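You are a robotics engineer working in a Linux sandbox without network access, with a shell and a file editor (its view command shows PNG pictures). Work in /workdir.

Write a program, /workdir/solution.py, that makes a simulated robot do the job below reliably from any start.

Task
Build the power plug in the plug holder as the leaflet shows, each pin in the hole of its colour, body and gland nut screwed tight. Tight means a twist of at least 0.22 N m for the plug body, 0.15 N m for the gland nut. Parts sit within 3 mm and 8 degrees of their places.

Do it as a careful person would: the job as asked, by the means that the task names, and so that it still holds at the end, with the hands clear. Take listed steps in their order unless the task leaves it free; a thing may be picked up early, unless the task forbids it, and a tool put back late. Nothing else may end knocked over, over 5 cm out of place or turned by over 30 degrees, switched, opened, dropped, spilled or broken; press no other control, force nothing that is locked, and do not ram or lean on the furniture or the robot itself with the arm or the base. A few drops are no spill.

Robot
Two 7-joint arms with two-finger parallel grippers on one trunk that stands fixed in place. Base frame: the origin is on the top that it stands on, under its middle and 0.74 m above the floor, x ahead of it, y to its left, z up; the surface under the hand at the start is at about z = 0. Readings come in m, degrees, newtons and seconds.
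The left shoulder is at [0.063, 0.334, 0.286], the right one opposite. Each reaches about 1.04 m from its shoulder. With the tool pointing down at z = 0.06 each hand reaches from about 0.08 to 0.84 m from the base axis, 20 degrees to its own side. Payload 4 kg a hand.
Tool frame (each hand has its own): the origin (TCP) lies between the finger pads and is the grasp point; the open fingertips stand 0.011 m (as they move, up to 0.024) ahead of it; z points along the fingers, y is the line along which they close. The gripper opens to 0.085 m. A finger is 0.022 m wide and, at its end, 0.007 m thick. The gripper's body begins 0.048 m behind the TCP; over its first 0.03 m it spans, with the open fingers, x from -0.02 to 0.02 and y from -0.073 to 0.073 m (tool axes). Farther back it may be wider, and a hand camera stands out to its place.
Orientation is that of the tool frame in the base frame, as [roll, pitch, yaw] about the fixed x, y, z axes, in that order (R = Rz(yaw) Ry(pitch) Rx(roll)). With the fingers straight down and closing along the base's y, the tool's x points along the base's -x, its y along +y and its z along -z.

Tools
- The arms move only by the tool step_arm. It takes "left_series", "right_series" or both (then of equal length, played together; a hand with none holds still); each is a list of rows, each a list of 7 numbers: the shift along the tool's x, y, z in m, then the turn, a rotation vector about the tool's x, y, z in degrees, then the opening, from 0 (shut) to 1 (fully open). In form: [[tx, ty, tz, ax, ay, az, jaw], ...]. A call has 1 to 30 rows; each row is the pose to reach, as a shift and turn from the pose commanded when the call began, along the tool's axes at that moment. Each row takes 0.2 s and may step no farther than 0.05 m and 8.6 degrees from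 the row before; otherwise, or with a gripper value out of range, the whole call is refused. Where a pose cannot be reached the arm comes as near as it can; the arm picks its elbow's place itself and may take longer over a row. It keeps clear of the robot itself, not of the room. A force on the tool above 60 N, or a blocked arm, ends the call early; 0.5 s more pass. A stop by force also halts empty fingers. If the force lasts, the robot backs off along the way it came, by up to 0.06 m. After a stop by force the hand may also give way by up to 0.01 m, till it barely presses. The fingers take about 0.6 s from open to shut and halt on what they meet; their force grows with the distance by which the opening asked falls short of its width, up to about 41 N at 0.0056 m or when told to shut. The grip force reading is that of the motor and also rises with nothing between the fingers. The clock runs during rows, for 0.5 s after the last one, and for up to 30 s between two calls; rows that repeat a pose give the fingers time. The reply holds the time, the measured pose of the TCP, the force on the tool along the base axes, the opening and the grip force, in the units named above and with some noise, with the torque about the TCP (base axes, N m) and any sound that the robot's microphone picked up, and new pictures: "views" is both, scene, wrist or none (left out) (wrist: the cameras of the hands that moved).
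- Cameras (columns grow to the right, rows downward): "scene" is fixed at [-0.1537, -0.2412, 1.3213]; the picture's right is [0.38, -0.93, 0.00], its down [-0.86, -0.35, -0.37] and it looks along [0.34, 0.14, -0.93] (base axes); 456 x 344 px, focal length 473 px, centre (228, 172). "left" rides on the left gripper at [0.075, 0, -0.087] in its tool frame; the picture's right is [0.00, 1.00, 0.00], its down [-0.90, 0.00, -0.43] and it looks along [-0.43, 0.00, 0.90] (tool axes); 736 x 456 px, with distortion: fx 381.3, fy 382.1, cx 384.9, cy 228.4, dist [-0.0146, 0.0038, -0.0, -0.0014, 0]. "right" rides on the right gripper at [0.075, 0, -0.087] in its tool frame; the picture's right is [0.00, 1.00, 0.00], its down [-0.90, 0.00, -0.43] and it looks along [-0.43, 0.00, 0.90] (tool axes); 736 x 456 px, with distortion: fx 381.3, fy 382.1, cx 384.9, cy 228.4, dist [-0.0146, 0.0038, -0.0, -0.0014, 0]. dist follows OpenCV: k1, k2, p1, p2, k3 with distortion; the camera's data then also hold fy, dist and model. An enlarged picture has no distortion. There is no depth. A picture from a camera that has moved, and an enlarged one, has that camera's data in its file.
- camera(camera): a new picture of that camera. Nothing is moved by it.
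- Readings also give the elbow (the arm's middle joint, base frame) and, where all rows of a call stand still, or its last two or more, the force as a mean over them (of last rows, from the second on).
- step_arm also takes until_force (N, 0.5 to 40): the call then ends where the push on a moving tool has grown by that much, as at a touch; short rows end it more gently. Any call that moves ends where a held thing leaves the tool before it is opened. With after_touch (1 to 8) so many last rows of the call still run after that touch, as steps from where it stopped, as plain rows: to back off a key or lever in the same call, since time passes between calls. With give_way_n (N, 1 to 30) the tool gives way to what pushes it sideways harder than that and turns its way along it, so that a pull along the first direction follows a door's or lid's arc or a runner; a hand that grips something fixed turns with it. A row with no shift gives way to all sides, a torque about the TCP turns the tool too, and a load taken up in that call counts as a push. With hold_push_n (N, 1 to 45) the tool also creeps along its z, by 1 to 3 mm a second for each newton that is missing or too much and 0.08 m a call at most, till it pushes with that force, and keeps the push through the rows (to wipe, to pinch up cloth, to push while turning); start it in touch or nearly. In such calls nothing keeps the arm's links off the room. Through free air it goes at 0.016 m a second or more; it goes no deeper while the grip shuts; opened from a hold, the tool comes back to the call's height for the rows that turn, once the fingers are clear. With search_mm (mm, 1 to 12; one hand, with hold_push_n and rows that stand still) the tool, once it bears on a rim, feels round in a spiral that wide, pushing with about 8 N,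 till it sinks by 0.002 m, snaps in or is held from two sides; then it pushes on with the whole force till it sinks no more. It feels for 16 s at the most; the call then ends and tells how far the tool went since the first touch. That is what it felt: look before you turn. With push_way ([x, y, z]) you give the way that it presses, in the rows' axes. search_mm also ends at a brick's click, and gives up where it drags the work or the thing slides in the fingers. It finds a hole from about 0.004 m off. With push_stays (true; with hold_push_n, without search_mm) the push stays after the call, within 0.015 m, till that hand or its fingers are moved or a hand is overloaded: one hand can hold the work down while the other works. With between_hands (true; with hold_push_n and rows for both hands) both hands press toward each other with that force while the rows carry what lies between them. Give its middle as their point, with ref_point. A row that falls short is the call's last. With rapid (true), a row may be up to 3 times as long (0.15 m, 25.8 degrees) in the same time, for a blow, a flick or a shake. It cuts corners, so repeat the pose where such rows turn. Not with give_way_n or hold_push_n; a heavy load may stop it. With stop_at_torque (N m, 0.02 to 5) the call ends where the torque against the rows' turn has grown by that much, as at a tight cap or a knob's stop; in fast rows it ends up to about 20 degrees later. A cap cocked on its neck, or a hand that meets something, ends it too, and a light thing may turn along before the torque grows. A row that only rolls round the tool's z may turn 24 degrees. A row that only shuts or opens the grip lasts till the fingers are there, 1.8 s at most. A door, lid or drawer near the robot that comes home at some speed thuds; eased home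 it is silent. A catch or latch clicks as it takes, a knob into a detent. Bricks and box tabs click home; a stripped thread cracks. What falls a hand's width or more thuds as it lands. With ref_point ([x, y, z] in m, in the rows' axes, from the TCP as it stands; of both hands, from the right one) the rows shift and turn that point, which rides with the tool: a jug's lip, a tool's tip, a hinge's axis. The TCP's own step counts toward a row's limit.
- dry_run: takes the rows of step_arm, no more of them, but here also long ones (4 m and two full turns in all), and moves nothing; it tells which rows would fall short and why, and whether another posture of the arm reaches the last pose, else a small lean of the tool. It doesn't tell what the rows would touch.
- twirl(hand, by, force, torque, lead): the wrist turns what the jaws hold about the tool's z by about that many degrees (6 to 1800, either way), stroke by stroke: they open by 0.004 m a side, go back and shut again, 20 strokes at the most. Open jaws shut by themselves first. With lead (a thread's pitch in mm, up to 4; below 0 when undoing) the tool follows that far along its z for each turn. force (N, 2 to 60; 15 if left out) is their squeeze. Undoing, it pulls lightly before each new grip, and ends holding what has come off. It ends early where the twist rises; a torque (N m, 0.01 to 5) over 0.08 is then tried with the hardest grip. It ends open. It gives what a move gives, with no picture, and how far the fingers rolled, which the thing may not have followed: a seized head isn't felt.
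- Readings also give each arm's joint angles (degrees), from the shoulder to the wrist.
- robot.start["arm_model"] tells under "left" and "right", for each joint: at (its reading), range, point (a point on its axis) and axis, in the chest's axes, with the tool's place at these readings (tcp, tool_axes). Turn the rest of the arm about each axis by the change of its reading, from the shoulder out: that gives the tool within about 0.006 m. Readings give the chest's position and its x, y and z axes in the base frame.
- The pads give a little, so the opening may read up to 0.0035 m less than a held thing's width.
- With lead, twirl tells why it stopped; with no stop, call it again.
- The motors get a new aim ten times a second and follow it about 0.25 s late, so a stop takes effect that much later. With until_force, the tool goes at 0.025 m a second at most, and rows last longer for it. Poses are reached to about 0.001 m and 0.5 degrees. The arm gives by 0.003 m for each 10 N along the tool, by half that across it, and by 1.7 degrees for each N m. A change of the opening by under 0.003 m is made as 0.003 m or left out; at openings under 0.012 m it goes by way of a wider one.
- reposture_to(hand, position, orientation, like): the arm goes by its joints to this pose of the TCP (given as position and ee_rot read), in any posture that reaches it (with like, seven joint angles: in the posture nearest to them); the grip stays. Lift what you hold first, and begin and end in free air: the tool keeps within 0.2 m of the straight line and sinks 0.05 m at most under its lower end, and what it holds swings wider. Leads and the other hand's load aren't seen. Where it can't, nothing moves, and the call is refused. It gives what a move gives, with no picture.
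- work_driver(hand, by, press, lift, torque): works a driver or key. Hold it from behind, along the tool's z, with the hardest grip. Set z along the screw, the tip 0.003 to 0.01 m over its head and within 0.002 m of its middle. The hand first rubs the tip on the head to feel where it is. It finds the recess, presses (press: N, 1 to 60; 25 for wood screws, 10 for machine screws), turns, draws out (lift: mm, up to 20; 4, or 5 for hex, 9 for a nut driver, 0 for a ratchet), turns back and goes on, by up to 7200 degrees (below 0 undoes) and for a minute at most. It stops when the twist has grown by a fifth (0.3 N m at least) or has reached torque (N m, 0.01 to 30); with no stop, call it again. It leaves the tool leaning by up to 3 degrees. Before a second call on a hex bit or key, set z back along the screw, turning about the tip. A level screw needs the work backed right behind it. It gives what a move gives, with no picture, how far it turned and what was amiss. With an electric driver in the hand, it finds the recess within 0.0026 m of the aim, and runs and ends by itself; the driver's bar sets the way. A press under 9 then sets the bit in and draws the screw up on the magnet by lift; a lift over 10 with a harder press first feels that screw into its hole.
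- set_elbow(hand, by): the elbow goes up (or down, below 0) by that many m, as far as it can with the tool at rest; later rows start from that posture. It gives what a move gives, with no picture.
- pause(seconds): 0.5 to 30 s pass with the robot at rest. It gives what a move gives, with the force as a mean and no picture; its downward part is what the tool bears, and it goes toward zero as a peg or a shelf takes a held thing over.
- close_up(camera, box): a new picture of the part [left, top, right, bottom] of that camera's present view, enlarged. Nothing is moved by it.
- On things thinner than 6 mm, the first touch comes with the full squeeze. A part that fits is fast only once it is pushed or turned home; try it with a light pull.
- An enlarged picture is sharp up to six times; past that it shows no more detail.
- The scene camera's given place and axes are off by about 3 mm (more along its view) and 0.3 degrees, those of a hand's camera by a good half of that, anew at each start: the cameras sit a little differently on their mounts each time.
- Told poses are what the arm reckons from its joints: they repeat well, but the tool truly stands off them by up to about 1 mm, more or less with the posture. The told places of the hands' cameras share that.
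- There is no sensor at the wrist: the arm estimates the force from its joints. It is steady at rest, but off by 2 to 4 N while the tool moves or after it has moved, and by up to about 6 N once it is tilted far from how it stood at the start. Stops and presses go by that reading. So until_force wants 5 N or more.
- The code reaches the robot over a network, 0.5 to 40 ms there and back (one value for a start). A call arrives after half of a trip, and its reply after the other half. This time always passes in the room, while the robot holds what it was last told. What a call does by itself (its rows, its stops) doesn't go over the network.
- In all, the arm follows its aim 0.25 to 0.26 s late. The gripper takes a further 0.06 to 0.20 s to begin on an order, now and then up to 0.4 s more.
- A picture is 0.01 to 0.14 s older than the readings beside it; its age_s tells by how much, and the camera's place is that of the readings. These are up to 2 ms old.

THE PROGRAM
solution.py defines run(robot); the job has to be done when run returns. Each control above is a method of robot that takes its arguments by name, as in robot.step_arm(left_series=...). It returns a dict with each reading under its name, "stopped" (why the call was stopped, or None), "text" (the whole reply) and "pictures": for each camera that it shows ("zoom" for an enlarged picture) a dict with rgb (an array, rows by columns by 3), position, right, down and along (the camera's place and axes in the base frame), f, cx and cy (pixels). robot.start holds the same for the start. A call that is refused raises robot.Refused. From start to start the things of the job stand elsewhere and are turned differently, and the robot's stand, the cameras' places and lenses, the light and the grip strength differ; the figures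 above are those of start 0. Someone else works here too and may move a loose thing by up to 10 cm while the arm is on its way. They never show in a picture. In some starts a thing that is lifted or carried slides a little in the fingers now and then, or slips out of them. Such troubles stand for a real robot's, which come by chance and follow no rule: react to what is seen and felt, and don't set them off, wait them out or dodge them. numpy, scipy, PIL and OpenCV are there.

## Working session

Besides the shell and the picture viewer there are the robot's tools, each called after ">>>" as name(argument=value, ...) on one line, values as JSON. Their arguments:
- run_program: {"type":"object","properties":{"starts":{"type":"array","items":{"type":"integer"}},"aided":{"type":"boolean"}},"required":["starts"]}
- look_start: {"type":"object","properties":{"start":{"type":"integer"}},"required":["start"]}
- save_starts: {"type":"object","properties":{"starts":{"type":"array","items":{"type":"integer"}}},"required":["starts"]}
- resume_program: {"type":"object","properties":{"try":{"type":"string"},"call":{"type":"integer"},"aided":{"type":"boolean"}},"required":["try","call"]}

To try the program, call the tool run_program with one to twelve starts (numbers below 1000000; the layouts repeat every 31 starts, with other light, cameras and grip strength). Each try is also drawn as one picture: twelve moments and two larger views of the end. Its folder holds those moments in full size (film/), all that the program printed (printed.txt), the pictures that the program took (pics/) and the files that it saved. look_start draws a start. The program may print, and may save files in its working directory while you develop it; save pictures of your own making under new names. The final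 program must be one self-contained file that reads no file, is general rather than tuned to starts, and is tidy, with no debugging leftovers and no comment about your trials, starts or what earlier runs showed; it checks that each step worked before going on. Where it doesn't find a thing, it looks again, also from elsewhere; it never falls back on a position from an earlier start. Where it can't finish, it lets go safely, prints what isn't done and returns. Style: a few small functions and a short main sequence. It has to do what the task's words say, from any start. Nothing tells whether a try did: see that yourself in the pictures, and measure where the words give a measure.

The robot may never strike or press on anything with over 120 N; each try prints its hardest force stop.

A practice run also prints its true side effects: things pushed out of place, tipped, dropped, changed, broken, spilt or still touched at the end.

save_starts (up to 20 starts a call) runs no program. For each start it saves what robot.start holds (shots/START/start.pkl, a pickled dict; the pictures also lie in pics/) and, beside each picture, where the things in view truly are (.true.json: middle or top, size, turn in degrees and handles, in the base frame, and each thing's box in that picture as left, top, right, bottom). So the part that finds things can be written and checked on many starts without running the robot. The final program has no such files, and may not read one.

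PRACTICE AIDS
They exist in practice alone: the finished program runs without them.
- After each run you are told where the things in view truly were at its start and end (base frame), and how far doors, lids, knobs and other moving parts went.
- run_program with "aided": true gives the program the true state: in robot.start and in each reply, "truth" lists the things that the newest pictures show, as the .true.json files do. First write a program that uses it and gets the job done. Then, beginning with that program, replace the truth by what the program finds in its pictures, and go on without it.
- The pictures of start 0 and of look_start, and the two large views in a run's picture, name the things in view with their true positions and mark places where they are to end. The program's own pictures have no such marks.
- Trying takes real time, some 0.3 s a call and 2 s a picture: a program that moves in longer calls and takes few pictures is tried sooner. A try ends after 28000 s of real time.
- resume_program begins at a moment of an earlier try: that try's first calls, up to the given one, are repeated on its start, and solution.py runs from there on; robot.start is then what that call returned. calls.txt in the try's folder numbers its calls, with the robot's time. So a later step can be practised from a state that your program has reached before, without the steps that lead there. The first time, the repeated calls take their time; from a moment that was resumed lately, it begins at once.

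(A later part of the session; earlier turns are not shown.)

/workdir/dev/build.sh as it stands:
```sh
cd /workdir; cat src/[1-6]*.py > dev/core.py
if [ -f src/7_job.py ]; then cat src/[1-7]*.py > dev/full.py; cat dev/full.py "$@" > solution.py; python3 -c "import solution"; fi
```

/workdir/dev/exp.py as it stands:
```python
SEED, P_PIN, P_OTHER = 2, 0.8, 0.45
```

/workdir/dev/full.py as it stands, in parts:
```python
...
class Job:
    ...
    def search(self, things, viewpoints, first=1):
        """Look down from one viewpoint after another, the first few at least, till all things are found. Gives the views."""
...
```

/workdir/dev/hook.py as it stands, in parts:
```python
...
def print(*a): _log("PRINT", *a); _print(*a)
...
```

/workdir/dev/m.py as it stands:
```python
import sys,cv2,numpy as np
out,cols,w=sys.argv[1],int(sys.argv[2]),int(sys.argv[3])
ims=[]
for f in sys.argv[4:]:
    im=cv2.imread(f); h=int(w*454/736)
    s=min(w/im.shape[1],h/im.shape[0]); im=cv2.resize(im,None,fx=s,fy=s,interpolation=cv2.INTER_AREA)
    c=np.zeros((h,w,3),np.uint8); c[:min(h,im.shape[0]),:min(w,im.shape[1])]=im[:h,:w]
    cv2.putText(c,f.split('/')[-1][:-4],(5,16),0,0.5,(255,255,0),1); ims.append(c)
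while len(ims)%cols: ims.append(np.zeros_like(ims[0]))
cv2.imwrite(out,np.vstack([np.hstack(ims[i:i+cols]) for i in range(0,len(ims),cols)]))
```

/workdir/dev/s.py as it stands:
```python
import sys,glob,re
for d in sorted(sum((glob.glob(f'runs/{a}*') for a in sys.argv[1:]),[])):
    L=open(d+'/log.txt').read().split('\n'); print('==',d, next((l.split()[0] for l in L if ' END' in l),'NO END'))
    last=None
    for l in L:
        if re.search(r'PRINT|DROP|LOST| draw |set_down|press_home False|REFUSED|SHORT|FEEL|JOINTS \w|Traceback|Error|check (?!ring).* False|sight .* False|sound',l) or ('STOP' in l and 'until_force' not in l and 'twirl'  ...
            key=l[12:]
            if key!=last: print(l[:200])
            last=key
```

>>> resume_program(try="055_start87", call=274, aided=true)

```text
start 87: the program ran to its end; ended at 608 s after 63 calls; force stops 0; side effects: none; picture: runs/059_start87/film.png
truly, at the start (base frame, m): plug shell middle [0.141, 0.053, 0.032], turned -92.0 degrees; contact carrier middle [0.129, 0.19, 0.015], turned -9.0 degrees; green contact pin middle [0.23, -0.248, 0.049], turned -90.0 degrees; black contact pin middle [0.23, -0.286, 0.048], turned -90.0 degrees; blue contact pin middle [0.23, -0.21, 0.048], turned -90.0 degrees; pin retainer middle [0.265, 0.422, 0.006], turned -109.0 degrees; sealing ring middle [0.26, 0.33, 0.004], turned 98.0 degrees; clamping cage middle [0.454, -0.206, 0.012], turned -56.0 degrees; cable grommet middle [0.398, 0.069, 0.013], turned -162.0 degrees; plug body middle [0.438, 0.408, 0.03], turned 87.0 degrees; gland nut middle [0.415, -0.006, 0.017], turned 91.0 degrees; parts carton middle [0.605, -0.34, 0.075], turned -92.0 degrees; leaflet middle [0.57, 0.07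, 0.133], turned -87.0 degrees
truly, at the end (base frame, m): plug shell middle [0.238, 0.124, 0.042], turned -92.0 degrees; grey contact pin middle [0.252, 0.132, 0.063], turned -61.0 degrees; blue contact pin middle [0.236, 0.139, 0.063], turned -77.0 degrees; pin retainer middle [0.24, 0.124, 0.092], turned 123.0 degrees; sealing ring middle [0.24, 0.124, 0.061], turned 112.0 degrees; clamping cage middle [0.454, -0.206, 0.012], turned -56.0 degrees; cable grommet middle [0.398, 0.069, 0.013], turned -162.0 degrees; plug body middle [0.24, 0.124, 0.104], turned 47.0 degrees; gland nut middle [0.415, -0.006, 0.017], turned 91.0 degrees
```

```bash
cd /workdir && grep -v "travel\|twirl" runs/059_start87/log.txt | cut -c1-170 | head -40
```

```text
   0.0 #0   STATE build_in body
   0.0 #0   plan body None [0.0s]
 440.9 #8   search 1   [[-1.3, -0.3, 2.9], [2.8, -0.8, -3.8]] [0.7s]
 440.9 #8   plan body left lean 30 yaw -82 cost 0.58 at [434.55 398.27  43.1 ] [1.0s]
 448.0 #11  sight body True o2 [0.5] [-0.6 -1.2  1.   0.5  0.1 -0. ] [438.1 407.8  30.1] yaw 97.1 tilt 90 true [438. 408.  30.] yaw -3 tilt 90 [0.1s]
 450.1 #14  sight body True o3 [0.54] [-0.1  0.2  0.3  0.  -0.3 -0. ] [437.9 408.1  30.3] yaw 97.1 tilt 90 true [438. 408.  30.] yaw -3 tilt 90 [0.1s]
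 465.2 #22  sight_held body o4 [0.64, 0.66, 0.66, 0.66, 0.66, 0.66, 0.66, 0.66, 0.57] [ 1.1 -1.  -0.7  0.1  9.1  0. ] left lean -60 yaw 45 cost 0.58 at [249.96 135.5  101
 465.2 #23  sight_stack o5 [0.61] [-1.9  0.5  0.5 -0.3  0.1  0.3] [2.0s]
 476.0 #25     let_go body part at [ 1.   0.4 -0.2 -0.3 -0.3 59.9] [2. 0. 4.]
 479.1 #27  insert o6 [0.55] [ 0.4  0.8  0.1 -0.  -0.   0.5] [3.1s]
 482.8 #30  sight_stack o7 [0.6] [ 0.8  0.5 -0.1 -0.1 -0.1 -0. ] [1.2s]
 482.8 #31  check body True  o8 [0.66, 0.67, 0.38] [ 0.3  0.3 -7.7 -0.5  0.1 -0. ] [ 0.2 -0.   0.2 -0.4  0.   0. ] true [240. 124. 111.] yaw -29 tilt 0 [1.7s]
 488.2 #34  sight_stack o9 [0.71] [ 0.2 -0.5 -0.2 -0.  -0.1 -0.1] [1.4s]
 596.9 #56  screw  [2.6s]
 599.1 #59  sight_stack o10 [0.64] [ 0.1 -0.3 -0.  -0.2  0.1  0. ] [1.2s]
 599.1 #60  check body True tint 1.00 absent cage 0.37 tint 0.62 o11 [0.67, 0.66, 0.63] [ 0.3  0.2  0.5 -0.3 -0.1  0. ] [ 0.3  0.   0.5 -0.3 -0.1  0. ] true [240. 124. 10
 608.2 #63  END
```

```bash
cd /workdir && echo "SEED, P_PIN, P_OTHER = 3, 0.4, 0.6" > dev/exp.py && sh dev/build.sh dev/hook.py dev/drop.py dev/exp.py
```

```text
(no output)
```

>>> run_program(starts=[92,93,94,95,96,97,98,99,100,101,102,103], aided=true)

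```text
start 92: the program ran to its end; ended at 1422 s after 723 calls; force stops 0; side effects: none; picture: runs/060_start92/film.png
truly, at the start (base frame, m): plug shell middle [0.129, 0.222, 0.032], turned 96.0 degrees; contact carrier middle [0.31, 0.247, 0.015], turned 149.0 degrees; green contact pin middle [0.28, -0.298, 0.049], turned -90.0 degrees; brown contact pin middle [0.28, -0.184, 0.048], turned -90.0 degrees; black contact pin middle [0.28, -0.336, 0.048], turned -90.0 degrees; grey contact pin middle [0.28, -0.222, 0.048], turned -90.0 degrees; pin retainer middle [0.4, 0.256, 0.006], turned 118.0 degrees; sealing ring middle [0.161, 0.101, 0.004], turned 125.0 degrees; clamping cage middle [0.117, -0.214, 0.012], turned -156.0 degrees; cable grommet middle [0.5, -0.319, 0.013], turned 106.0 degrees; plug body middle [0.366, 0.103, 0.03], turned 89.0 degrees; gland nut middle [0.151, -0.289, 0.017], turned -75.0 degrees; leaflet middle [0.521, -0.015, 0.133], turned -90.0 degrees; parts carton middle [0.655, -0.39, 0.075], turned -92.0 degrees
truly, at the end (base frame, m): plug shell middle [0.288, 0.075, 0.042], turned -90.0 degrees; sealing ring middle [0.29, 0.075, 0.061], turned 82.0 degrees; clamping cage middle [0.29, 0.075, 0.141], turned -120.0 degrees; cable grommet middle [0.29, 0.075, 0.149], turned 111.0 degrees; plug body middle [0.29, 0.075, 0.104], turned 24.0 degrees; gland nut middle [0.29, 0.075, 0.15], turned 111.0 degrees

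start 93: the program ran to its end; ended at 1026 s after 331 calls; force stops 0; side effects: none; picture: runs/060_start93/film.png
truly, at the start (base frame, m): plug shell middle [0.262, 0.005, 0.032], turned 169.0 degrees; contact carrier middle [0.109, 0.142, 0.015], turned 171.0 degrees; green contact pin middle [0.23, -0.248, 0.049], turned -90.0 degrees; brown contact pin middle [0.23, -0.134, 0.048], turned -90.0 degrees; black contact pin middle [0.23, -0.286, 0.048], turned -90.0 degrees; grey contact pin middle [0.23, -0.172, 0.048], turned -90.0 degrees; blue contact pin middle [0.23, -0.21, 0.048], turned -90.0 degrees; pin retainer middle [0.408, 0.107, 0.006], turned -23.0 degrees; sealing ring middle [0.109, 0.029, 0.004], turned 86.0 degrees; clamping cage middle [0.447, -0.342, 0.012], turned -158.0 degrees; cable grommet middle [0.403, -0.171, 0.013], turned -177.0 degrees; plug body middle [0.317, 0.335, 0.03], turned 155.0 degrees; gland nut middle [0.103, -0.141, 0.017], turned -160.0 degrees; leaflet middle [0.594, 0.055, 0.133], turned -94.0 degrees; parts carton middle [0.605, -0.34, 0.075], turned -92.0 degrees
truly, at the end (base frame, m): plug shell middle [0.238, 0.125, 0.042], turned -89.0 degrees; contact carrier middle [0.366, -0.032, 0.023], turned -178.0 degrees; green contact pin middle [0.23, -0.248, 0.049], turned -90.0 degrees; brown contact pin middle [0.23, -0.134, 0.048], turned -90.0 degrees; black contact pin middle [0.23, -0.286, 0.048], turned -90.0 degrees; grey contact pin middle [0.23, -0.172, 0.048], turned -90.0 degrees; blue contact pin middle [0.23, -0.21, 0.048], turned -90.0 degrees; pin retainer middle [0.408, 0.107, 0.006], turned -23.0 degrees; sealing ring middle [0.109, 0.029, 0.004], turned 86.0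 degrees; clamping cage middle [0.447, -0.342, 0.012], turned -158.0 degrees; cable grommet middle [0.403, -0.171, 0.013], turned -177.0 degrees; plug body middle [0.311, 0.428, 0.03], turned 95.0 degrees; gland nut middle [0.103, -0.141, 0.017], turned -160.0 degrees

start 94: the program ran to its end; ended at 554 s after 167 calls; force stops 0; side effects: none; picture: runs/060_start94/film.png
truly, at the start (base frame, m): plug shell middle [0.341, 0.408, 0.032], turned -13.0 degrees; contact carrier middle [0.139, 0.052, 0.015], turned -118.0 degrees; green contact pin middle [0.23, -0.298, 0.049], turned -90.0 degrees; brown contact pin middle [0.23, -0.184, 0.048], turned -90.0 degrees; black contact pin middle [0.23, -0.336, 0.048], turned -90.0 degrees; grey contact pin middle [0.23, -0.222, 0.048], turned -90.0 degrees; blue contact pin middle [0.23, -0.26, 0.048], turned -90.0 degrees; pin retainer middle [0.338, 0.177, 0.006], turned -110.0 degrees; sealing ring middle [0.313, -0.092, 0.004], turned 0.0 degrees; clamping cage middle [0.356, 0.082, 0.012], turned 69.0 degrees; cable grommet middle [0.312, -0.187, 0.013], turned 127.0 degrees; plug body middle [0.248, 0.261, 0.03], turned 84.0 degrees; gland nut middle [0.147, -0.215, 0.017], turned 94.0 degrees; leaflet middle [0.571, 0.008, 0.133], turned -73.0 degrees; parts carton middle [0.605, -0.39, 0.075], turned -92.0 degrees; parts carton middle [0.605, 0.41, 0.075], turned -87.0 degrees
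truly, at the end (base frame, m): plug shell middle [0.302, 0.367, 0.032], turned -32.0 degrees; contact carrier middle [0.139, 0.052, 0.015], turned -118.0 degrees; green contact pin middle [0.23, -0.298, 0.049], turned -90.0 degrees; brown contact pin middle [0.23, -0.184, 0.048], turned -90.0 degrees; black contact pin middle [0.23, -0.336, 0.048], turned -90.0 degrees; grey contact pin middle [0.23, -0.222, 0.048], turned -90.0 degrees; blue contact pin middle [0.23, -0.26, 0.048], turned -90.0 degrees; pin retainer middle [0.338, 0.177, 0.006], turned -110.0 degrees; sealing ring middle [0.313, -0.092, 0.004], turned 0.0 degrees; clamping cage middle [0.356, 0.082, 0.012], turned 69.0 degrees; cable grommet middle [0.312, -0.187, 0.013], turned 127.0 degrees; plug body middle [0.248, 0.261, 0.03], turned 84.0 degrees; gland nut middle [0.147, -0.215, 0.017], turned 94.0 degrees

start 95: the program ran to its end; ended at 914 s after 448 calls; force stops 0; side effects: none; picture: runs/060_start95/film.png
truly, at the start (base frame, m): plug shell middle [0.249, 0.016, 0.032], turned -4.0 degrees; contact carrier middle [0.184, 0.487, 0.015], turned -26.0 degrees; pin retainer middle [0.361, 0.124, 0.006], turned 26.0 degrees; sealing ring middle [0.384, 0.225, 0.004], turned -89.0 degrees; cable grommet middle [0.172, -0.263, 0.013], turned -119.0 degrees; plug body middle [0.432, 0.351, 0.03], turned -79.0 degrees; gland nut middle [0.124, 0.045, 0.017], turned 103.0 degrees; parts carton middle [0.605, -0.34, 0.075], turned -92.0 degrees; leaflet middle [0.582, 0.054, 0.133], turned -76.0 degrees
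truly, at the end (base frame, m): plug shell middle [0.25, 0.104, 0.066], turned -92.0 degrees; contact carrier middle [0.184, 0.487, 0.015], turned -26.0 degrees; brown contact pin middle [0.23, -0.134, 0.048], turned -90.0 degrees; grey contact pin middle [0.23, -0.172, 0.048], turned -90.0 degrees; pin retainer middle [0.361, 0.124, 0.006], turned 26.0 degrees; sealing ring middle [0.384, 0.225, 0.004], turned -89.0 degrees; clamping cage middle [0.073, -0.097, 0.012], turned -73.0 degrees; cable grommet middle [0.172, -0.263, 0.013], turned -119.0 degrees; plug body middle [0.432, 0.351, 0.03], turned -79.0 degrees; gland nut middle [0.124, 0.045, 0.017], turned 103.0 degrees

start 96: the program ran to its end; ended at 1086 s after 583 calls; force stops 0; side effects: none; picture: runs/060_start96/film.png
truly, at the start (base frame, m): plug shell middle [0.251, 0.223, 0.032], turned -50.0 degrees; contact carrier middle [0.157, 0.333, 0.015], turned -112.0 degrees; green contact pin middle [0.28, -0.298, 0.049], turned -90.0 degrees; brown contact pin middle [0.28, -0.184, 0.048], turned -90.0 degrees; black contact pin middle [0.28, -0.336, 0.048], turned -90.0 degrees; grey contact pin middle [0.28, -0.222, 0.048], turned -90.0 degrees; blue contact pin middle [0.28, -0.26, 0.048], turned -90.0 degrees; pin retainer middle [0.426, 0.318, 0.006], turned -40.0 degrees; sealing ring middle [0.367, -0.114, 0.004], turned -168.0 degrees; clamping cage middle [0.442, -0.298, 0.012], turned -3.0 degrees; cable grommet middle [0.331, -0.364, 0.013], turned -4.0 degrees; plug body middle [0.451, 0.018, 0.03], turned -27.0 degrees; gland nut middle [0.197, -0.314, 0.017], turned 58.0 degrees; leaflet middle [0.646, -0.008, 0.133], turned -98.0 degrees; parts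 carton middle [0.655, -0.39, 0.075], turned -92.0 degrees
truly, at the end (base frame, m): plug shell middle [0.288, 0.075, 0.042], turned -90.0 degrees; sealing ring middle [0.289, 0.075, 0.061], turned -139.0 degrees; clamping cage middle [0.289, 0.075, 0.141], turned 3.0 degrees; cable grommet middle [0.289, 0.075, 0.149], turned 22.0 degrees; plug body middle [0.29, 0.075, 0.104], turned 29.0 degrees; gland nut middle [0.29, 0.075, 0.15], turned -97.0 degrees

start 97: the program ran to its end; ended at 1080 s after 566 calls; force stops 0; side effects: none; picture: runs/060_start97/film.png
truly, at the start (base frame, m): plug shell middle [0.205, 0.136, 0.032], turned -136.0 degrees; contact carrier middle [0.332, 0.267, 0.015], turned 47.0 degrees; green contact pin middle [0.23, -0.148, 0.049], turned -90.0 degrees; black contact pin middle [0.23, -0.186, 0.048], turned -90.0 degrees; grey contact pin middle [0.23, -0.072, 0.048], turned -90.0 degrees; blue contact pin middle [0.23, -0.11, 0.048], turned -90.0 degrees; pin retainer middle [0.292, 0.533, 0.006], turned -12.0 degrees; sealing ring middle [0.064, 0.2, 0.004], turned 56.0 degrees; clamping cage middle [0.363, 0.126, 0.012], turned 116.0 degrees; cable grommet middle [0.07, -0.124, 0.013], turned -74.0 degrees; plug body middle [0.174, 0.356, 0.03], turned 158.0 degrees; gland nut middle [0.351, -0.171, 0.017], turned -167.0 degrees; leaflet middle [0.581, 0.175, 0.133], turned -82.0 degrees; parts carton middle [0.605, -0.24, 0.075], turned -92.0 degrees; parts carton middle [0.605, 0.56, 0.075], turned -87.0 degrees
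truly, at the end (base frame, m): plug shell middle [0.239, 0.225, 0.042], turned -91.0 degrees; contact carrier middle [0.239, 0.224, 0.069], turned -91.0 degrees; pin retainer middle [0.24, 0.224, 0.092], turned -92.0 degrees; sealing ring middle [0.241, 0.224, 0.061], turned 37.0 degrees; clamping cage middle [0.24, 0.225, 0.141], turned 149.0 degrees; cable grommet middle [0.241, 0.225, 0.149], turned 31.0 degrees; plug body middle [0.24, 0.225, 0.104], turned 99.0 degrees; gland nut middle [0.24, 0.225, 0.15], turned 35.0 degrees

start 98: the program ran to its end; ended at 1166 s after 614 calls; force stops 0; side effects: none; picture: runs/060_start98/film.png
truly, at the start (base frame, m): plug shell middle [0.337, 0.11, 0.032], turned -84.0 degrees; contact carrier middle [0.119, 0.186, 0.015], turned -142.0 degrees; green contact pin middle [0.23, -0.148, 0.049], turned -90.0 degrees; brown contact pin middle [0.23, -0.034, 0.048], turned -90.0 degrees; black contact pin middle [0.23, -0.186, 0.048], turned -90.0 degrees; grey contact pin middle [0.23, -0.072, 0.048], turned -90.0 degrees; blue contact pin middle [0.23, -0.11, 0.048], turned -90.0 degrees; pin retainer middle [0.257, 0.364, 0.006], turned 71.0 degrees; sealing ring middle [0.171, 0.037, 0.004], turned 132.0 degrees; clamping cage middle [0.369, 0.01, 0.012], turned 111.0 degrees; cable grommet middle [0.02, -0.176, 0.013], turned 1.0 degrees; plug body middle [0.354, 0.432, 0.03], turned -68.0 degrees; gland nut middle [0.305, -0.223, 0.017], turned -136.0 degrees; parts carton middle [0.605, -0.24, 0.075], turned -92.0 degrees; leaflet middle [0.602, 0.18, 0.133], turned -94.0 degrees
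truly, at the end (base frame, m): plug shell middle [0.238, 0.225, 0.042], turned -91.0 degrees; sealing ring middle [0.24, 0.225, 0.061], turned 100.0 degrees; clamping cage middle [0.24, 0.225, 0.141], turned -116.0 degrees; cable grommet middle [0.24, 0.225, 0.149], turned 55.0 degrees; plug body middle [0.24, 0.225, 0.104], turned 69.0 degrees; gland nut middle [0.24, 0.225, 0.15], turned 52.0 degrees

start 99: the program ran to its end; ended at 1500 s after 726 calls; force stops 0; side effects: none; picture: runs/060_start99/film.png
truly, at the start (base frame, m): plug shell middle [0.295, 0.23, 0.032], turned -79.0 degrees; contact carrier middle [0.013, 0.179, 0.015], turned -38.0 degrees; pin retainer middle [0.309, 0.335, 0.006], turned 76.0 degrees; clamping cage middle [0.154, 0.102, 0.012], turned 144.0 degrees; cable grommet middle [-0.007, -0.104, 0.013], turned 51.0 degrees; plug body middle [0.279, 0.494, 0.03], turned -133.0 degrees; gland nut middle [0.191, -0.013, 0.017], turned -152.0 degrees; parts carton middle [0.505, 0.56, 0.075], turned -87.0 degrees; leaflet middle [0.507, 0.154, 0.133], turned -86.0 degrees; parts carton middle [0.505, -0.24, 0.075], turned -92.0 degrees
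truly, at the end (base frame, m): plug shell middle [0.139, 0.225, 0.042], turned -91.0 degrees; sealing ring middle [0.14, 0.225, 0.061], turned 126.0 degrees; clamping cage middle [0.141, 0.224, 0.141], turned 128.0 degrees; cable grommet middle [0.141, 0.224, 0.149], turned 35.0 degrees; plug body middle [0.14, 0.225, 0.104], turned -165.0 degrees; gland nut middle [0.14, 0.225, 0.15], turned 53.0 degrees

start 100: the program ran to its end; ended at 1106 s after 597 calls; force stops 0; side effects: none; picture: runs/060_start100/film.png
truly, at the start (base frame, m): plug shell middle [0.411, 0.252, 0.032], turned 55.0 degrees; contact carrier middle [0.146, 0.183, 0.015], turned -16.0 degrees; green contact pin middle [0.23, -0.148, 0.049], turned -90.0 degrees; pin retainer middle [0.251, 0.447, 0.006], turned -20.0 degrees; sealing ring middle [0.172, 0.079, 0.004], turned 157.0 degrees; clamping cage middle [0.346, 0.108, 0.012], turned -167.0 degrees; cable grommet middle [0.335, -0.244, 0.013], turned -21.0 degrees; plug body middle [0.06, 0.504, 0.03], turned -76.0 degrees; gland nut middle [0.414, 0.011, 0.017], turned 118.0 degrees; leaflet middle [0.6, 0.169, 0.133], turned -92.0 degrees; parts carton middle [0.605, -0.24, 0.075], turned -92.0 degrees; parts carton middle [0.605, 0.56, 0.075], turned -87.0 degrees
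truly, at the end (base frame, m): plug shell middle [0.238, 0.225, 0.042], turned -92.0 degrees; sealing ring middle [0.24, 0.225, 0.061], turned 125.0 degrees; clamping cage middle [0.24, 0.224, 0.141], turned -104.0 degrees; cable grommet middle [0.24, 0.225, 0.149], turned -109.0 degrees; plug body middle [0.24, 0.225, 0.104], turned -151.0 degrees; gland nut middle [0.24, 0.225, 0.15], turned -39.0 degrees

start 101: the program ran to its end; ended at 1437 s after 727 calls; force stops 0; side effects: none; picture: runs/060_start101/film.png
truly, at the start (base frame, m): plug shell middle [0.337, 0.472, 0.032], turned 172.0 degrees; contact carrier middle [0.392, 0.179, 0.015], turned -88.0 degrees; green contact pin middle [0.23, -0.248, 0.049], turned -90.0 degrees; brown contact pin middle [0.23, -0.134, 0.048], turned -90.0 degrees; black contact pin middle [0.23, -0.286, 0.048], turned -90.0 degrees; grey contact pin middle [0.23, -0.172, 0.048], turned -90.0 degrees; blue contact pin middle [0.23, -0.21, 0.048], turned -90.0 degrees; pin retainer middle [0.112, 0.447, 0.006], turned 115.0 degrees; clamping cage middle [0.236, -0.023, 0.012], turned 94.0 degrees; cable grommet middle [0.347, -0.315, 0.013], turned -68.0 degrees; plug body middle [0.302, 0.298, 0.03], turned 18.0 degrees; gland nut middle [0.087, 0.064, 0.017], turned 26.0 degrees; leaflet middle [0.61, 0.067, 0.133], turned -85.0 degrees; parts carton middle [0.605, -0.34, 0.075], turned -92.0 degrees; parts carton middle [0.605, 0.46, 0.075], turned -87.0 degrees
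truly, at the end (base frame, m): plug shell middle [0.239, 0.125, 0.042], turned -91.0 degrees; sealing ring middle [0.24, 0.125, 0.061], turned 167.0 degrees; clamping cage middle [0.24, 0.125, 0.141], turned 115.0 degrees; cable grommet middle [0.24, 0.125, 0.149], turned -174.0 degrees; plug body middle [0.241, 0.125, 0.104], turned -23.0 degrees; gland nut middle [0.241, 0.125, 0.15], turned 142.0 degrees

start 102: the program ran to its end; ended at 1595 s after 822 calls; force stops 0; side effects: none; picture: runs/060_start102/film.png
truly, at the start (base frame, m): plug shell middle [0.101, 0.206, 0.032], turned -98.0 degrees; contact carrier middle [0.141, 0.398, 0.015], turned -127.0 degrees; green contact pin middle [0.23, -0.148, 0.049], turned -90.0 degrees; black contact pin middle [0.23, -0.186, 0.048], turned -90.0 degrees; pin retainer middle [0.372, 0.206, 0.006], turned 71.0 degrees; clamping cage middle [0.327, 0.042, 0.012], turned -105.0 degrees; cable grommet middle [0.152, 0.087, 0.013], turned -63.0 degrees; plug body middle [0.263, 0.45, 0.03], turned -144.0 degrees; gland nut middle [0.16, -0.246, 0.017], turned 66.0 degrees; leaflet middle [0.557, 0.176, 0.133], turned -87.0 degrees; parts carton middle [0.605, -0.24, 0.075], turned -92.0 degrees
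truly, at the end (base frame, m): plug shell middle [0.238, 0.225, 0.042], turned -91.0 degrees; sealing ring middle [0.239, 0.225, 0.061], turned -171.0 degrees; clamping cage middle [0.239, 0.225, 0.141], turned 0.0 degrees; cable grommet middle [0.24, 0.225, 0.149], turned -80.0 degrees; plug body middle [0.24, 0.225, 0.104], turned -148.0 degrees; gland nut middle [0.24, 0.225, 0.15], turned -60.0 degrees

start 103: the program ran to its end; ended at 959 s after 506 calls; force stops 0; side effects: none; picture: runs/060_start103/film.png
truly, at the start (base frame, m): plug shell middle [0.204, 0.021, 0.032], turned 53.0 degrees; contact carrier middle [0.348, 0.214, 0.015], turned -56.0 degrees; green contact pin middle [0.18, -0.248, 0.049], turned -90.0 degrees; brown contact pin middle [0.18, -0.134, 0.048], turned -90.0 degrees; black contact pin middle [0.18, -0.286, 0.048], turned -90.0 degrees; grey contact pin middle [0.18, -0.172, 0.048], turned -90.0 degrees; blue contact pin middle [0.18, -0.21, 0.048], turned -90.0 degrees; pin retainer middle [0.178, 0.237, 0.006], turned 55.0 degrees; sealing ring middle [0.177, 0.509, 0.004], turned -27.0 degrees; clamping cage middle [0.106, 0.047, 0.012], turned 18.0 degrees; cable grommet middle [0.103, -0.061, 0.013], turned -130.0 degrees; plug body middle [0.31, 0.054, 0.03], turned -104.0 degrees; gland nut middle [0.348, -0.172, 0.017], turned 86.0 degrees; parts carton middle [0.555, -0.34, 0.075], turned -92.0 degrees; leaflet middle [0.513, 0.076, 0.133], turned -90.0 degrees
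truly, at the end (base frame, m): plug shell middle [0.188, 0.124, 0.042], turned -91.0 degrees; sealing ring middle [0.19, 0.125, 0.061], turned 82.0 degrees; clamping cage middle [0.19, 0.125, 0.141], turned -19.0 degrees; cable grommet middle [0.191, 0.125, 0.149], turned -121.0 degrees; plug body middle [0.19, 0.124, 0.104], turned -11.0 degrees; gland nut middle [0.19, 0.124, 0.15], turned -93.0 degrees
```

```bash
cd /workdir; grep -c DROP runs/060*/log.txt | tr '\n' ' '; python3 dev/s.py 060_start93 060_start94 060_start95 | sed -E 's/\[0\.[0-9, .]*/[../' | cut -c1-170 | head -120
```

```text
runs/060_start100/log.txt:5 runs/060_start101/log.txt:7 runs/060_start102/log.txt:8 runs/060_start103/log.txt:3 runs/060_start92/log.txt:6 runs/060_start93/log.txt:2 runs/060_start94/log.txt:1 runs/060_start95/log.txt:1 runs/060_start96/log.txt:7 runs/060_start97/log.txt:5 runs/060_start98/log.txt:6 runs/060_start99/log.txt:8 == runs/060_start93 1025.5
 110.1 #49  DROP shell [263.  16.  87.]
 114.8 #52  PRINT Trying again: the shell slipped out of the fingers.
 227.8 #107 DROP carrier [297. 156. 136.]
 234.5 #110 PRINT Trying again: the carrier slipped out of the fingers.
 288.1 #132 set_down  [..s]
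 323.6 #146    step_arm STOP stopped in row 3 (left hand): the held thing left the tool [-1.9 -0.6  2. ] z 0.0839 []
 323.6 #146 PRINT Trying again: the carrier slipped out of the fingers.
1014.8 #328 LOST carrier true [366. -32.  23.] yaw 92 tilt 90
1014.8 #328 PRINT Not done: carrier, green pin, brown pin, black pin, grey pin, blue pin, retainer, ring, body, cage, grommet, nut, because the carrier could not be built
== runs/060_start94 554.4
  97.6 #45  DROP shell [296. 354.  93.]
 103.0 #48  PRINT Trying again: the shell slipped out of the fingers.
 540.9 #164 LOST shell true [302. 367.  32.] yaw -122 tilt 0
 540.9 #164 PRINT Not done: shell, carrier, green pin, brown pin, black pin, grey pin, blue pin, retainer, ring, body, cage, grommet, nut, because the shell could not be 
== runs/060_start95 913.6
 121.1 #56  DROP shell [240. 124. 104.]
 126.4 #59  PRINT Trying again: the shell slipped out of the fingers.
 130.0 #64  PRINT Trying again: the shell doesn't show on the plug.
 248.1 #122 PRINT Trying again: the shell can't be found.
 255.4 #126 PRINT Trying again: the shell doesn't show on the plug.
 375.6 #184 PRINT Trying again: the shell can't be found.
 382.7 #188 PRINT Trying again: the shell doesn't show on the plug.
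 504.1 #247 PRINT Trying again: the shell can't be found.
 511.6 #251 PRINT Trying again: the shell doesn't show on the plug.
 634.0 #312 PRINT Trying again: the shell can't be found.
 641.6 #316 PRINT Trying again: the shell doesn't show on the plug.
 762.0 #376 PRINT Trying again: the shell can't be found.
 769.5 #380 PRINT Trying again: the shell doesn't show on the plug.
 893.6 #441 PRINT Trying again: the shell can't be found.
 901.9 #445 LOST shell true [250. 104.  66.] yaw 178 tilt 0
 901.9 #445 PRINT Not done: shell, carrier, green pin, brown pin, black pin, grey pin, blue pin, retainer, ring, body, cage, grommet, nut, because the shell doesn't show 
```

```bash
cd /workdir && c() { sed -E 's/\[0\.[0-9, .]*(, [0-9.]+, [0-9.]+, [0-9.]+, [0-9.]+, [0-9.]+, [0-9.]+\])/\1/' | cut -c1-200; }; sed -n '/323.6/,$p' runs/060_start93/log.txt | grep -v travel | c | head -22; echo; sed -n '/103.0/,$p' runs/060_start94/log.txt | grep -v travel | c | head -16; sed -n '/126.4/,$p' runs/060_start95/log.txt | grep -v travel | c | head -6
```

```text
 323.6 #146    step_arm STOP stopped in row 3 (left hand): the held thing left the tool [-1.9 -0.6  2. ] z 0.0839 []
 323.6 #146 PRINT Trying again: the carrier slipped out of the fingers.
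 323.6 #146 STATE find_again carrier
 331.5 #150 search 1 carrier [368. -33.  23.] tilt 90; true [366. -32.  23.] yaw 92 tilt 90  [[-1.0, -0.7, -0.5], [-0.3, -2.7, -3.6]] [0.9s]
 331.5 #150 plan carrier left lean 30 yaw -268 cost 0.25 at [368.42 -48.46  38.78] [8.0s]
 348.6 #153 sight carrier True o35 , 0.23, 0.23, 0.2, 0.27, 0.28, 0.26] [ 0.1  0.2  0.2  0.1 -0.   2. ] [367.  -32.7  21.6] yaw 49.4 tilt 89 true [366. -32.  23.] yaw 92 tilt 90 [4.5s]
 348.6 #153 plan carrier right lean 30 yaw -88 cost 0.31 at [366.35 -16.97  38.03] [7.4s]
 374.9 #161 sight carrier True o36 , 0.2, 0.2, 0.18, 0.28, 0.27, 0.28] [ 0.2  1.2 -0.1 -0.3  0.2  0.2] [374.8 -37.3  24.6] yaw 150.2 tilt 80 true [366. -32.  23.] yaw 92 tilt 90 [4.6s]
 374.9 #161 plan carrier right lean 0 yaw -178 cost 0.21 at [385.66 -36.88  40.18] [7.7s]
 391.1 #164 sight carrier True o37 , 0.21, 0.22, 0.25, 0.18, 0.15, 0.16] [ 4.6 -1.5  0.  -0.1 -0.2 -0.4] [369.3 -33.   30.7] yaw 98.7 tilt 87 true [366. -32.  23.] yaw 92 tilt 90 [4.4s]
 391.1 #164 plan carrier left lean 30 yaw -267 cost 0.26 at [370.07 -48.76  47.62] [8.0s]
 417.2 #171 sight carrier True o38 , 0.3, 0.27, 0.25, 0.25, 0.29, 0.29] [ 0.1 -0.1  0.2 -0.  -0.  -1.3] [366.9 -32.9  21.7] yaw 115.1 tilt 89 true [366. -32.  23.] yaw 92 tilt 90 [6.6s]
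 417.2 #171 plan carrier right lean 30 yaw -88 cost 0.31 at [366.26 -17.15  38.17] [7.6s]
 444.8 #178 sight carrier True o39 , 0.18, 0.19, 0.19, 0.26, 0.25, 0.27] [ 0.2  2.9 -0.  -0.2  0.1  0.8] [375.  -37.4  25. ] yaw 141.7 tilt 81 true [366. -32.  23.] yaw 92 tilt 90 [4.4s]
 444.8 #178 plan carrier right lean 0 yaw -178 cost 0.20 at [385.88 -37.03  40.45] [7.6s]
 460.7 #181 sight carrier True o40 , 0.18, 0.16, 0.17, 0.23, 0.23, 0.24] [-4.7 -0.5  0.1  0.   0.2 -0.4] [369.4 -33.1  30.7] yaw -105.3 tilt 87 true [366. -32.  23.] yaw 92 tilt 90 [4.8s]
 460.7 #181 plan carrier left lean 30 yaw -267 cost 0.26 at [370.12 -48.81  47.63] [7.7s]
 489.3 #189 sight carrier True o41 , 0.3, 0.28, 0.24, 0.3, 0.3, 0.29] [ 0.1  0.2  0.2  0.1 -0.   2. ] [367.  -32.6  21.9] yaw 49.3 tilt 89 true [366. -32.  23.] yaw 92 tilt 90 [6.7s]
 489.3 #189 plan carrier right lean 30 yaw -88 cost 0.31 at [366.41 -16.79  38.4 ] [7.7s]
 517.8 #196 sight carrier True o42 , 0.21, 0.2, 0.19, 0.29, 0.32, 0.3] [ 0.2 -0.6 -0.1  0.2 -0.  -0. ] [374.7 -38.   24.2] yaw -54.0 tilt 81 true [366. -32.  23.] yaw 92 tilt 90 [4.5s]
 517.8 #196 plan carrier right lean 0 yaw -178 cost 0.23 at [385.59 -37.57  39.62] [7.3s]
 533.5 #199 sight carrier True o43 , 0.26, 0.26, 0.25, 0.18, 0.17, 0.16] [ 3.6  2.5  0.1  0.1 -0.2 -0.3] [369.6 -32.9  31. ] yaw 44.7 tilt 87 true [366. -32.  23.] yaw 92 tilt 90 [4.6s]

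 103.0 #48  PRINT Trying again: the shell slipped out of the fingers.
 103.0 #48  STATE find_again shell
 109.8 #52  search 1 shell [303. 367.  32.] tilt 0; true [302. 367.  32.] yaw -122 tilt 0  [[-1.7, 0.7, 0.0], [0.7, 0.6, -1.2]] [0.4s]
 109.8 #52  plan shell right lean -15 yaw -49 cost 0.27 at [301.78 368.53  53.26] [0.6s]
 125.0 #59  sight shell True o13 , 0.34, 0.32, 0.32, 0.52, 0.53, 0.53] [-0.1 -0.  -0.3 -0.1  0.3 -5.2] [302.8 367.5  32.3] yaw 53.3 tilt 0 true [302. 367.  32.] yaw -122 tilt 0 [7.0s]
 125.0 #59  plan shell right lean -15 yaw -157 cost 0.14 at [304.46 368.3   53.56] [0.7s]
 137.1 #62  sight shell True o14 , 0.38, 0.34, 0.36, 0.51, 0.5, 0.49] [ 0.1  0.  -0.3  0.2 -0.3 -2.5] [301.7 368.5  31.8] yaw -33.7 tilt 2 true [302. 367.  32.] yaw -122 tilt 0 [7.2s]
 137.1 #62  plan shell right lean -16 yaw -64 cost 0.12 at [301.45 369.87  53.08] [0.7s]
 148.9 #65  sight shell True o15 , 0.39, 0.34, 0.37, 0.51, 0.52, 0.5] [ 1.1 -0.6  0.2  0.2 -0.3  4. ] [303.1 367.8  31.8] yaw 179.2 tilt 1 true [302. 367.  32.] yaw -122 tilt 0 [6.7s]
 148.9 #65  plan shell right lean -15 yaw -46 cost 0.04 at [301.51 369.08  53.03] [0.6s]
 158.4 #68  sight shell True o16 , 0.37, 0.39, 0.4, 0.52, 0.51, 0.53] [-0.2  0.1 -0.   0.4  0.6 -5.9] [303.2 367.7  32.4] yaw 58.1 tilt 1 true [302. 367.  32.] yaw -122 tilt 0 [6.8s]
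 158.4 #68  plan shell right lean -16 yaw -152 cost 0.16 at [304.49 368.55  53.64] [0.6s]
 170.1 #71  sight shell True o17 , 0.38, 0.36, 0.4, 0.52, 0.49, 0.47] [-0.1  0.1 -0.4 -0.1 -0.2  8.6] [302.3 367.9  31.8] yaw 82.8 tilt 1 true [302. 367.  32.] yaw -122 tilt 0 [6.6s]
 170.1 #71  plan shell right lean -14 yaw -82 cost 0.18 at [302.18 369.95  53.02] [0.6s]
 180.9 #74  sight shell True o18 , 0.42, 0.42, 0.38, 0.53, 0.54, 0.55] [ 0.5 -0.   0.3 -0.2 -0.2  0.6] [302.9 367.8  32.1] yaw 175.0 tilt 1 true [302. 367.  32.] yaw -122 tilt 0 [6.4s]
 180.9 #74  plan shell right lean -14 yaw -50 cost 0.06 at [301.51 369.3   53.33] [0.6s]
 126.4 #59  insert TROUBLE the shell slipped out of the fingers o14 [0.6] [-0.  0. -0. -0.  0. -0.]
 126.4 #59  PRINT Trying again: the shell slipped out of the fingers.
 130.0 #63  sight_stack o15 [0.71] [ 0.1 -0.1  0.4  0.1  0.   0. ] [0.1s]
 130.0 #64  check TROUBLE the shell doesn't show on the plug o16 , 0.17, 0.15, 0.15, 0.2, 0.2, 0.18] [-2.9 -2.4 -2.5 -2.3 -6.5 -5.3]
 130.0 #64  PRINT Trying again: the shell doesn't show on the plug.
 130.0 #64  STATE find_again shell
```

```bash
cd /workdir && python3 dev/m.py dev/a.png 4 370 runs/060_start93/o03[5-8]_*.jpg runs/060_start94/o01[3-6]_*.jpg runs/060_start95/o01[4-6]_*.jpg runs/060_start95/film/11*
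```

```text
(no output)
```

View /workdir/dev/a.png

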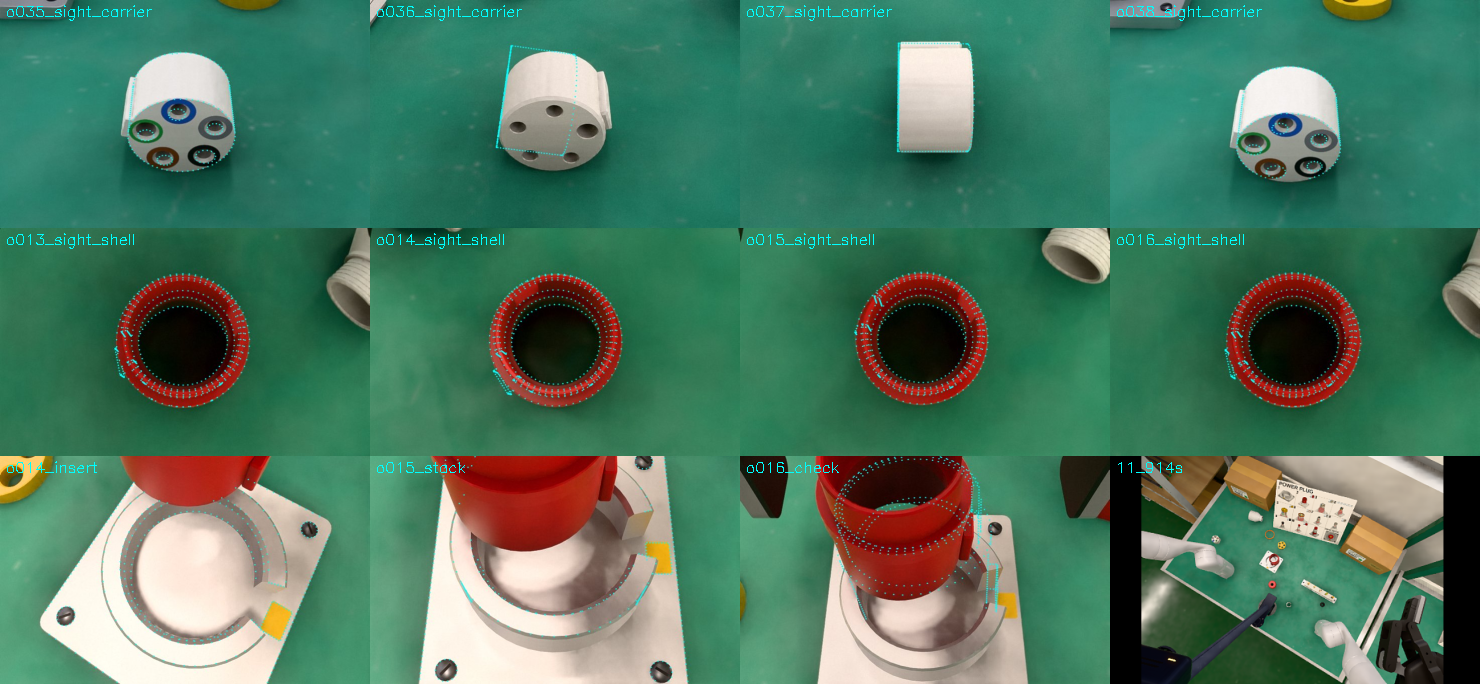

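```bash
cd /workdir && python3 - <<'E'
import glob,re,collections
c=collections.Counter()
for d in sorted(glob.glob('runs/0[3-6]*_start*')):
    try: L=open(d+'/log.txt').read().split('\n')
    except: continue
    for i,l in enumerate(L):
        m=re.search(r'PRINT Trying again: the (.*) slipped out',l)
        if m:
            forced=any('DROP' in k for k in L[max(0,i-6):i]); prev=L[i-1][12:].split()
            c[forced, ' '.join(prev[:1])]+=1
print(sorted(c.items()))
E
head -5 runs/060_start93/calls.txt; python3 dev/s.py 060_start9[26-9] 060_start10 | grep -v "DROP\|slipped\|set_down" | sed -E 's/\[0\.[0-9, .]*/[../' | cut -c1-150 | head -70
```

```text
[((False, 'insert'), 3), ((False, 'set_down'), 8), ((False, 'sight'), 1), ((False, 'step_arm'), 9), ((False, 'travel'), 48), ((True, 'insert'), 2), ((True, 'set_down'), 5), ((True, 'travel'), 100)]
1 1.5 s step_arm
2 2.5 s pause
3 2.5 s camera
4 4.8 s step_arm
5 5.8 s pause
== runs/060_start100 1105.8
 414.7 #263    step_arm STOP stopped in row 9 (right hand): the held thing left the tool [ 0.3  0.6 -0.3] z 0.056 []
 607.5 #380 REFUSED right from [75.5, 9.8, 12.1, 67.5, -63.8, 78.1, 64.7] [..] to [86.0, 22.0, 32.0, 74.0, -110.0, 69.0, 97.0] [0.085, 0.349, 0.694] o
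== runs/060_start101 1437.1
 273.4 #121    step_arm STOP stopped in row 8 (right hand): the held thing left the tool [2.  0.3 0.7] z 0.1424 []
 385.6 #156    step_arm STOP stopped in row 10 (right hand): the held thing left the tool [-0.1  0.1  0.9] z 0.0636 []
 526.7 #252 sight black pin False o62 [..] [ 7.2 -8.7 -0.2 -0.   0.  -0. ] [ 229.8 -286.    46.7] yaw -0.1 tilt 0 true [ 188. -207.    5.] yaw 127 til
 560.5 #271    travel left JOINTS black pin 13.3s [ -8.  40.  -1. 104. -45.  83. -29.] off [ 0.  0. -0.  0.]
 871.4 #472    travel left JOINTS body 11.5s [  6.  43. -10.  87. -15.  91. 152.] off [-3. -4.  2. -2.]
 892.5 #478    step_arm STOP stopped in row 2 (left hand): it sank and bears again, or is held from two sides [-0.1 -0.7  0.9] z 0.1098 []
 892.5 #478    FEEL [-3.3  3.4 -1.9] ["left joints allow a turn about the tool's z of: [120.0, -360.0]", 'the left tool went since the first touch: [-
1105.8 #578 STATE draw grommet
1105.8 #578 draw TROUBLE neither hand has room there 
1105.8 #578 PRINT Trying again: neither hand has room there.
1108.0 #581 STATE draw grommet
1108.0 #581 draw TROUBLE neither hand has room there 
1108.0 #581 PRINT Trying again: neither hand has room there.
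1117.6 #588 STATE draw grommet
1117.6 #588 draw TROUBLE neither hand has room there 
1117.6 #588 PRINT Trying again: neither hand has room there.
1150.6 #607    step_arm STOP stopped in row 8 (right hand): the held thing left the tool [1.2 2.  1.5] z 0.1162 []
== runs/060_start102 1594.7
 209.0 #105 sight carrier False o23 [..] [11.6 -0.6  0.4 -0.   1.1 -2.9] [169.8 295.3  15.3] yaw 166.7 tilt 1 true [110. 234.  15.] yaw 166 tilt 0 [0.
 320.2 #172    step_arm STOP stopped in row 2 (left hand): the held thing left the tool [ 0.8 -0.9 -3. ] z 0.0316 []
 322.4 #174 PRINT Trying again: the fingers missed the green pin.
 503.5 #274 PRINT Trying again: the fingers missed the brown pin.
 592.6 #319    travel right JOINTS brown pin 15.6s [ 16.  40.  -5. 105. -61.  70. 142.] off [ 1.  1. -0.  1.]
 731.7 #410    step_arm STOP stopped in row 4 (right hand): the held thing left the tool [ 0.5  0.1 -2.1] z 0.0675 []
 872.9 #500    step_arm STOP stopped in row 10 (left hand): the held thing left the tool [ 1.2 -0.8 -2.1] z 0.0813 []
1089.6 #612    FEEL [ -1.4   1.6 -26.2] ["left joints allow a turn about the tool's z of: [360.0, -50.0]", 'the left tool went since the first touch: 
== runs/060_start103 959.2
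== runs/060_start92 1421.5
 373.8 #220    travel left JOINTS grey pin 8.9s [ 90.  46.  -9.  92.  24. 102.  12.] off [-1. -2.  1. -1.]
 609.9 #383 STATE draw body
 632.6 #391 draw body from [362. 102.  30.] right lean 0 yaw -180 cost -4.67 at [336.82 238.76  82.71] [7.2s]
 654.1 #402 STATE draw body
 680.0 #410 draw body from [361. 111.  30.] right lean 0 yaw -210 cost -4.71 at [336.73 248.4   93.85] [7.8s]
 700.4 #421 STATE draw body
 726.2 #429 draw body from [361. 112.  29.] right lean 0 yaw -210 cost -4.71 at [336.77 249.06  93.43] [7.7s]
 747.6 #440 STATE draw body
 773.2 #448 draw body from [361. 112.  29.] right lean 0 yaw -210 cost -4.71 at [336.66 249.24  93.33] [7.7s]
 794.1 #459 STATE draw body
 819.4 #467 draw body from [361. 112.  29.] right lean 0 yaw -210 cost -4.71 at [336.57 249.31  93.36] [7.3s]
 840.0 #478 STATE draw body
 865.1 #486 draw body from [361. 113.  29.] right lean 0 yaw -210 cost -4.71 at [336.71 249.62  93.42] [7.3s]
 885.5 #497 STATE draw body
 909.9 #505 draw body from [361. 113.  29.] right lean 0 yaw -210 cost -4.71 at [336.48 249.73  93.16] [6.7s]
== runs/060_start96 1086.0
 574.2 #370    travel left JOINTS body 11.8s [-35.  45. -22. 102. -13.  88. 153.] off [ 0.  1. -1.  1.]
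 869.7 #499    FEEL [-2.2 -2.2 -6.1] ["left joints allow a turn about the tool's z of: [130.0, -360.0]", 'the left tool went since the first touch: [-
== runs/060_start97 1079.9
 502.6 #310    travel right JOINTS ring 9.3s [  77.   50.    3.   59.   -2.   71. -134.] off [ 1.  2. -1.  1.]
 663.0 #398    travel left JOINTS body 9.2s [  81.   60.   25.   66.   18.  103. -137.] off [ 0.  1. -1.  0.]
 886.8 #495    travel left JOINTS grommet 4.4s [  41.   -4.   -2.  132.   -0.   53. -103.] off [-2. -2.  0. -0.]
== runs/060_start98 1166.1
 163.8 #99     step_arm STOP stopped in row 18 (right hand): the held thing left the tool [-0.5 -0.8 -2.5] z 0.1608 []
 651.7 #399    FEEL [ -0.6  -2.3 -28.7] ["left joints allow a turn about the tool's z of: [150.0, -360.0]", 'the left tool went since the first touch:
== runs/060_start99 1499.9
 160.0 #71     travel right JOINTS shell 5.2s [ 58.  58.  -5.  56. -22.  81. 126.] off [-1. -3.  2. -1.]
 511.9 #273    step_arm STOP stopped in row 14 (right hand): the held thing left the tool [-0.3  1.3  0.9] z 0.1201 []
 753.6 #392    travel left JOINTS ring 18.3s [-11.  42. -37. 111.   4.  76. 149.] off [-0. -1.  0. -0.]
1135.6 #556    step_arm STOP stopped in row 2 (left hand): it sank and bears again, or is held from two sides [-1.5  2.8 -0.2] z 0.1822 []
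1135.6 #556    FEEL [-0.4 -0.9 -6.1] ["left joints allow a turn about the tool's z of: [300.0, -180.0]", 'the left tool went since the first touch: [-
1196.1 #597    step_arm STOP stopped in row 2 (left hand): it sank and bears again, or is held from two sides [-1.9  1.6  0.1] z 0.1826 []
1196.1 #597    FEEL [ -2.5   1.6 -11.5] ["left joints allow a turn about the tool's z of: [290.0, -180.0]", 'the left tool went since the first touch:
1201.2 #603 check grommet False  o130 [..] [ 0.1  0.4  2.6 -0.5  0.2  0. ] [ 0.1  0.3  2.6 -0.5  0.2  0. ] true [140. 225. 153.] yaw -55 tilt 6 [2.0s]
1201.2 #603 PRINT Trying again: the grommet doesn't sit in its place.
```

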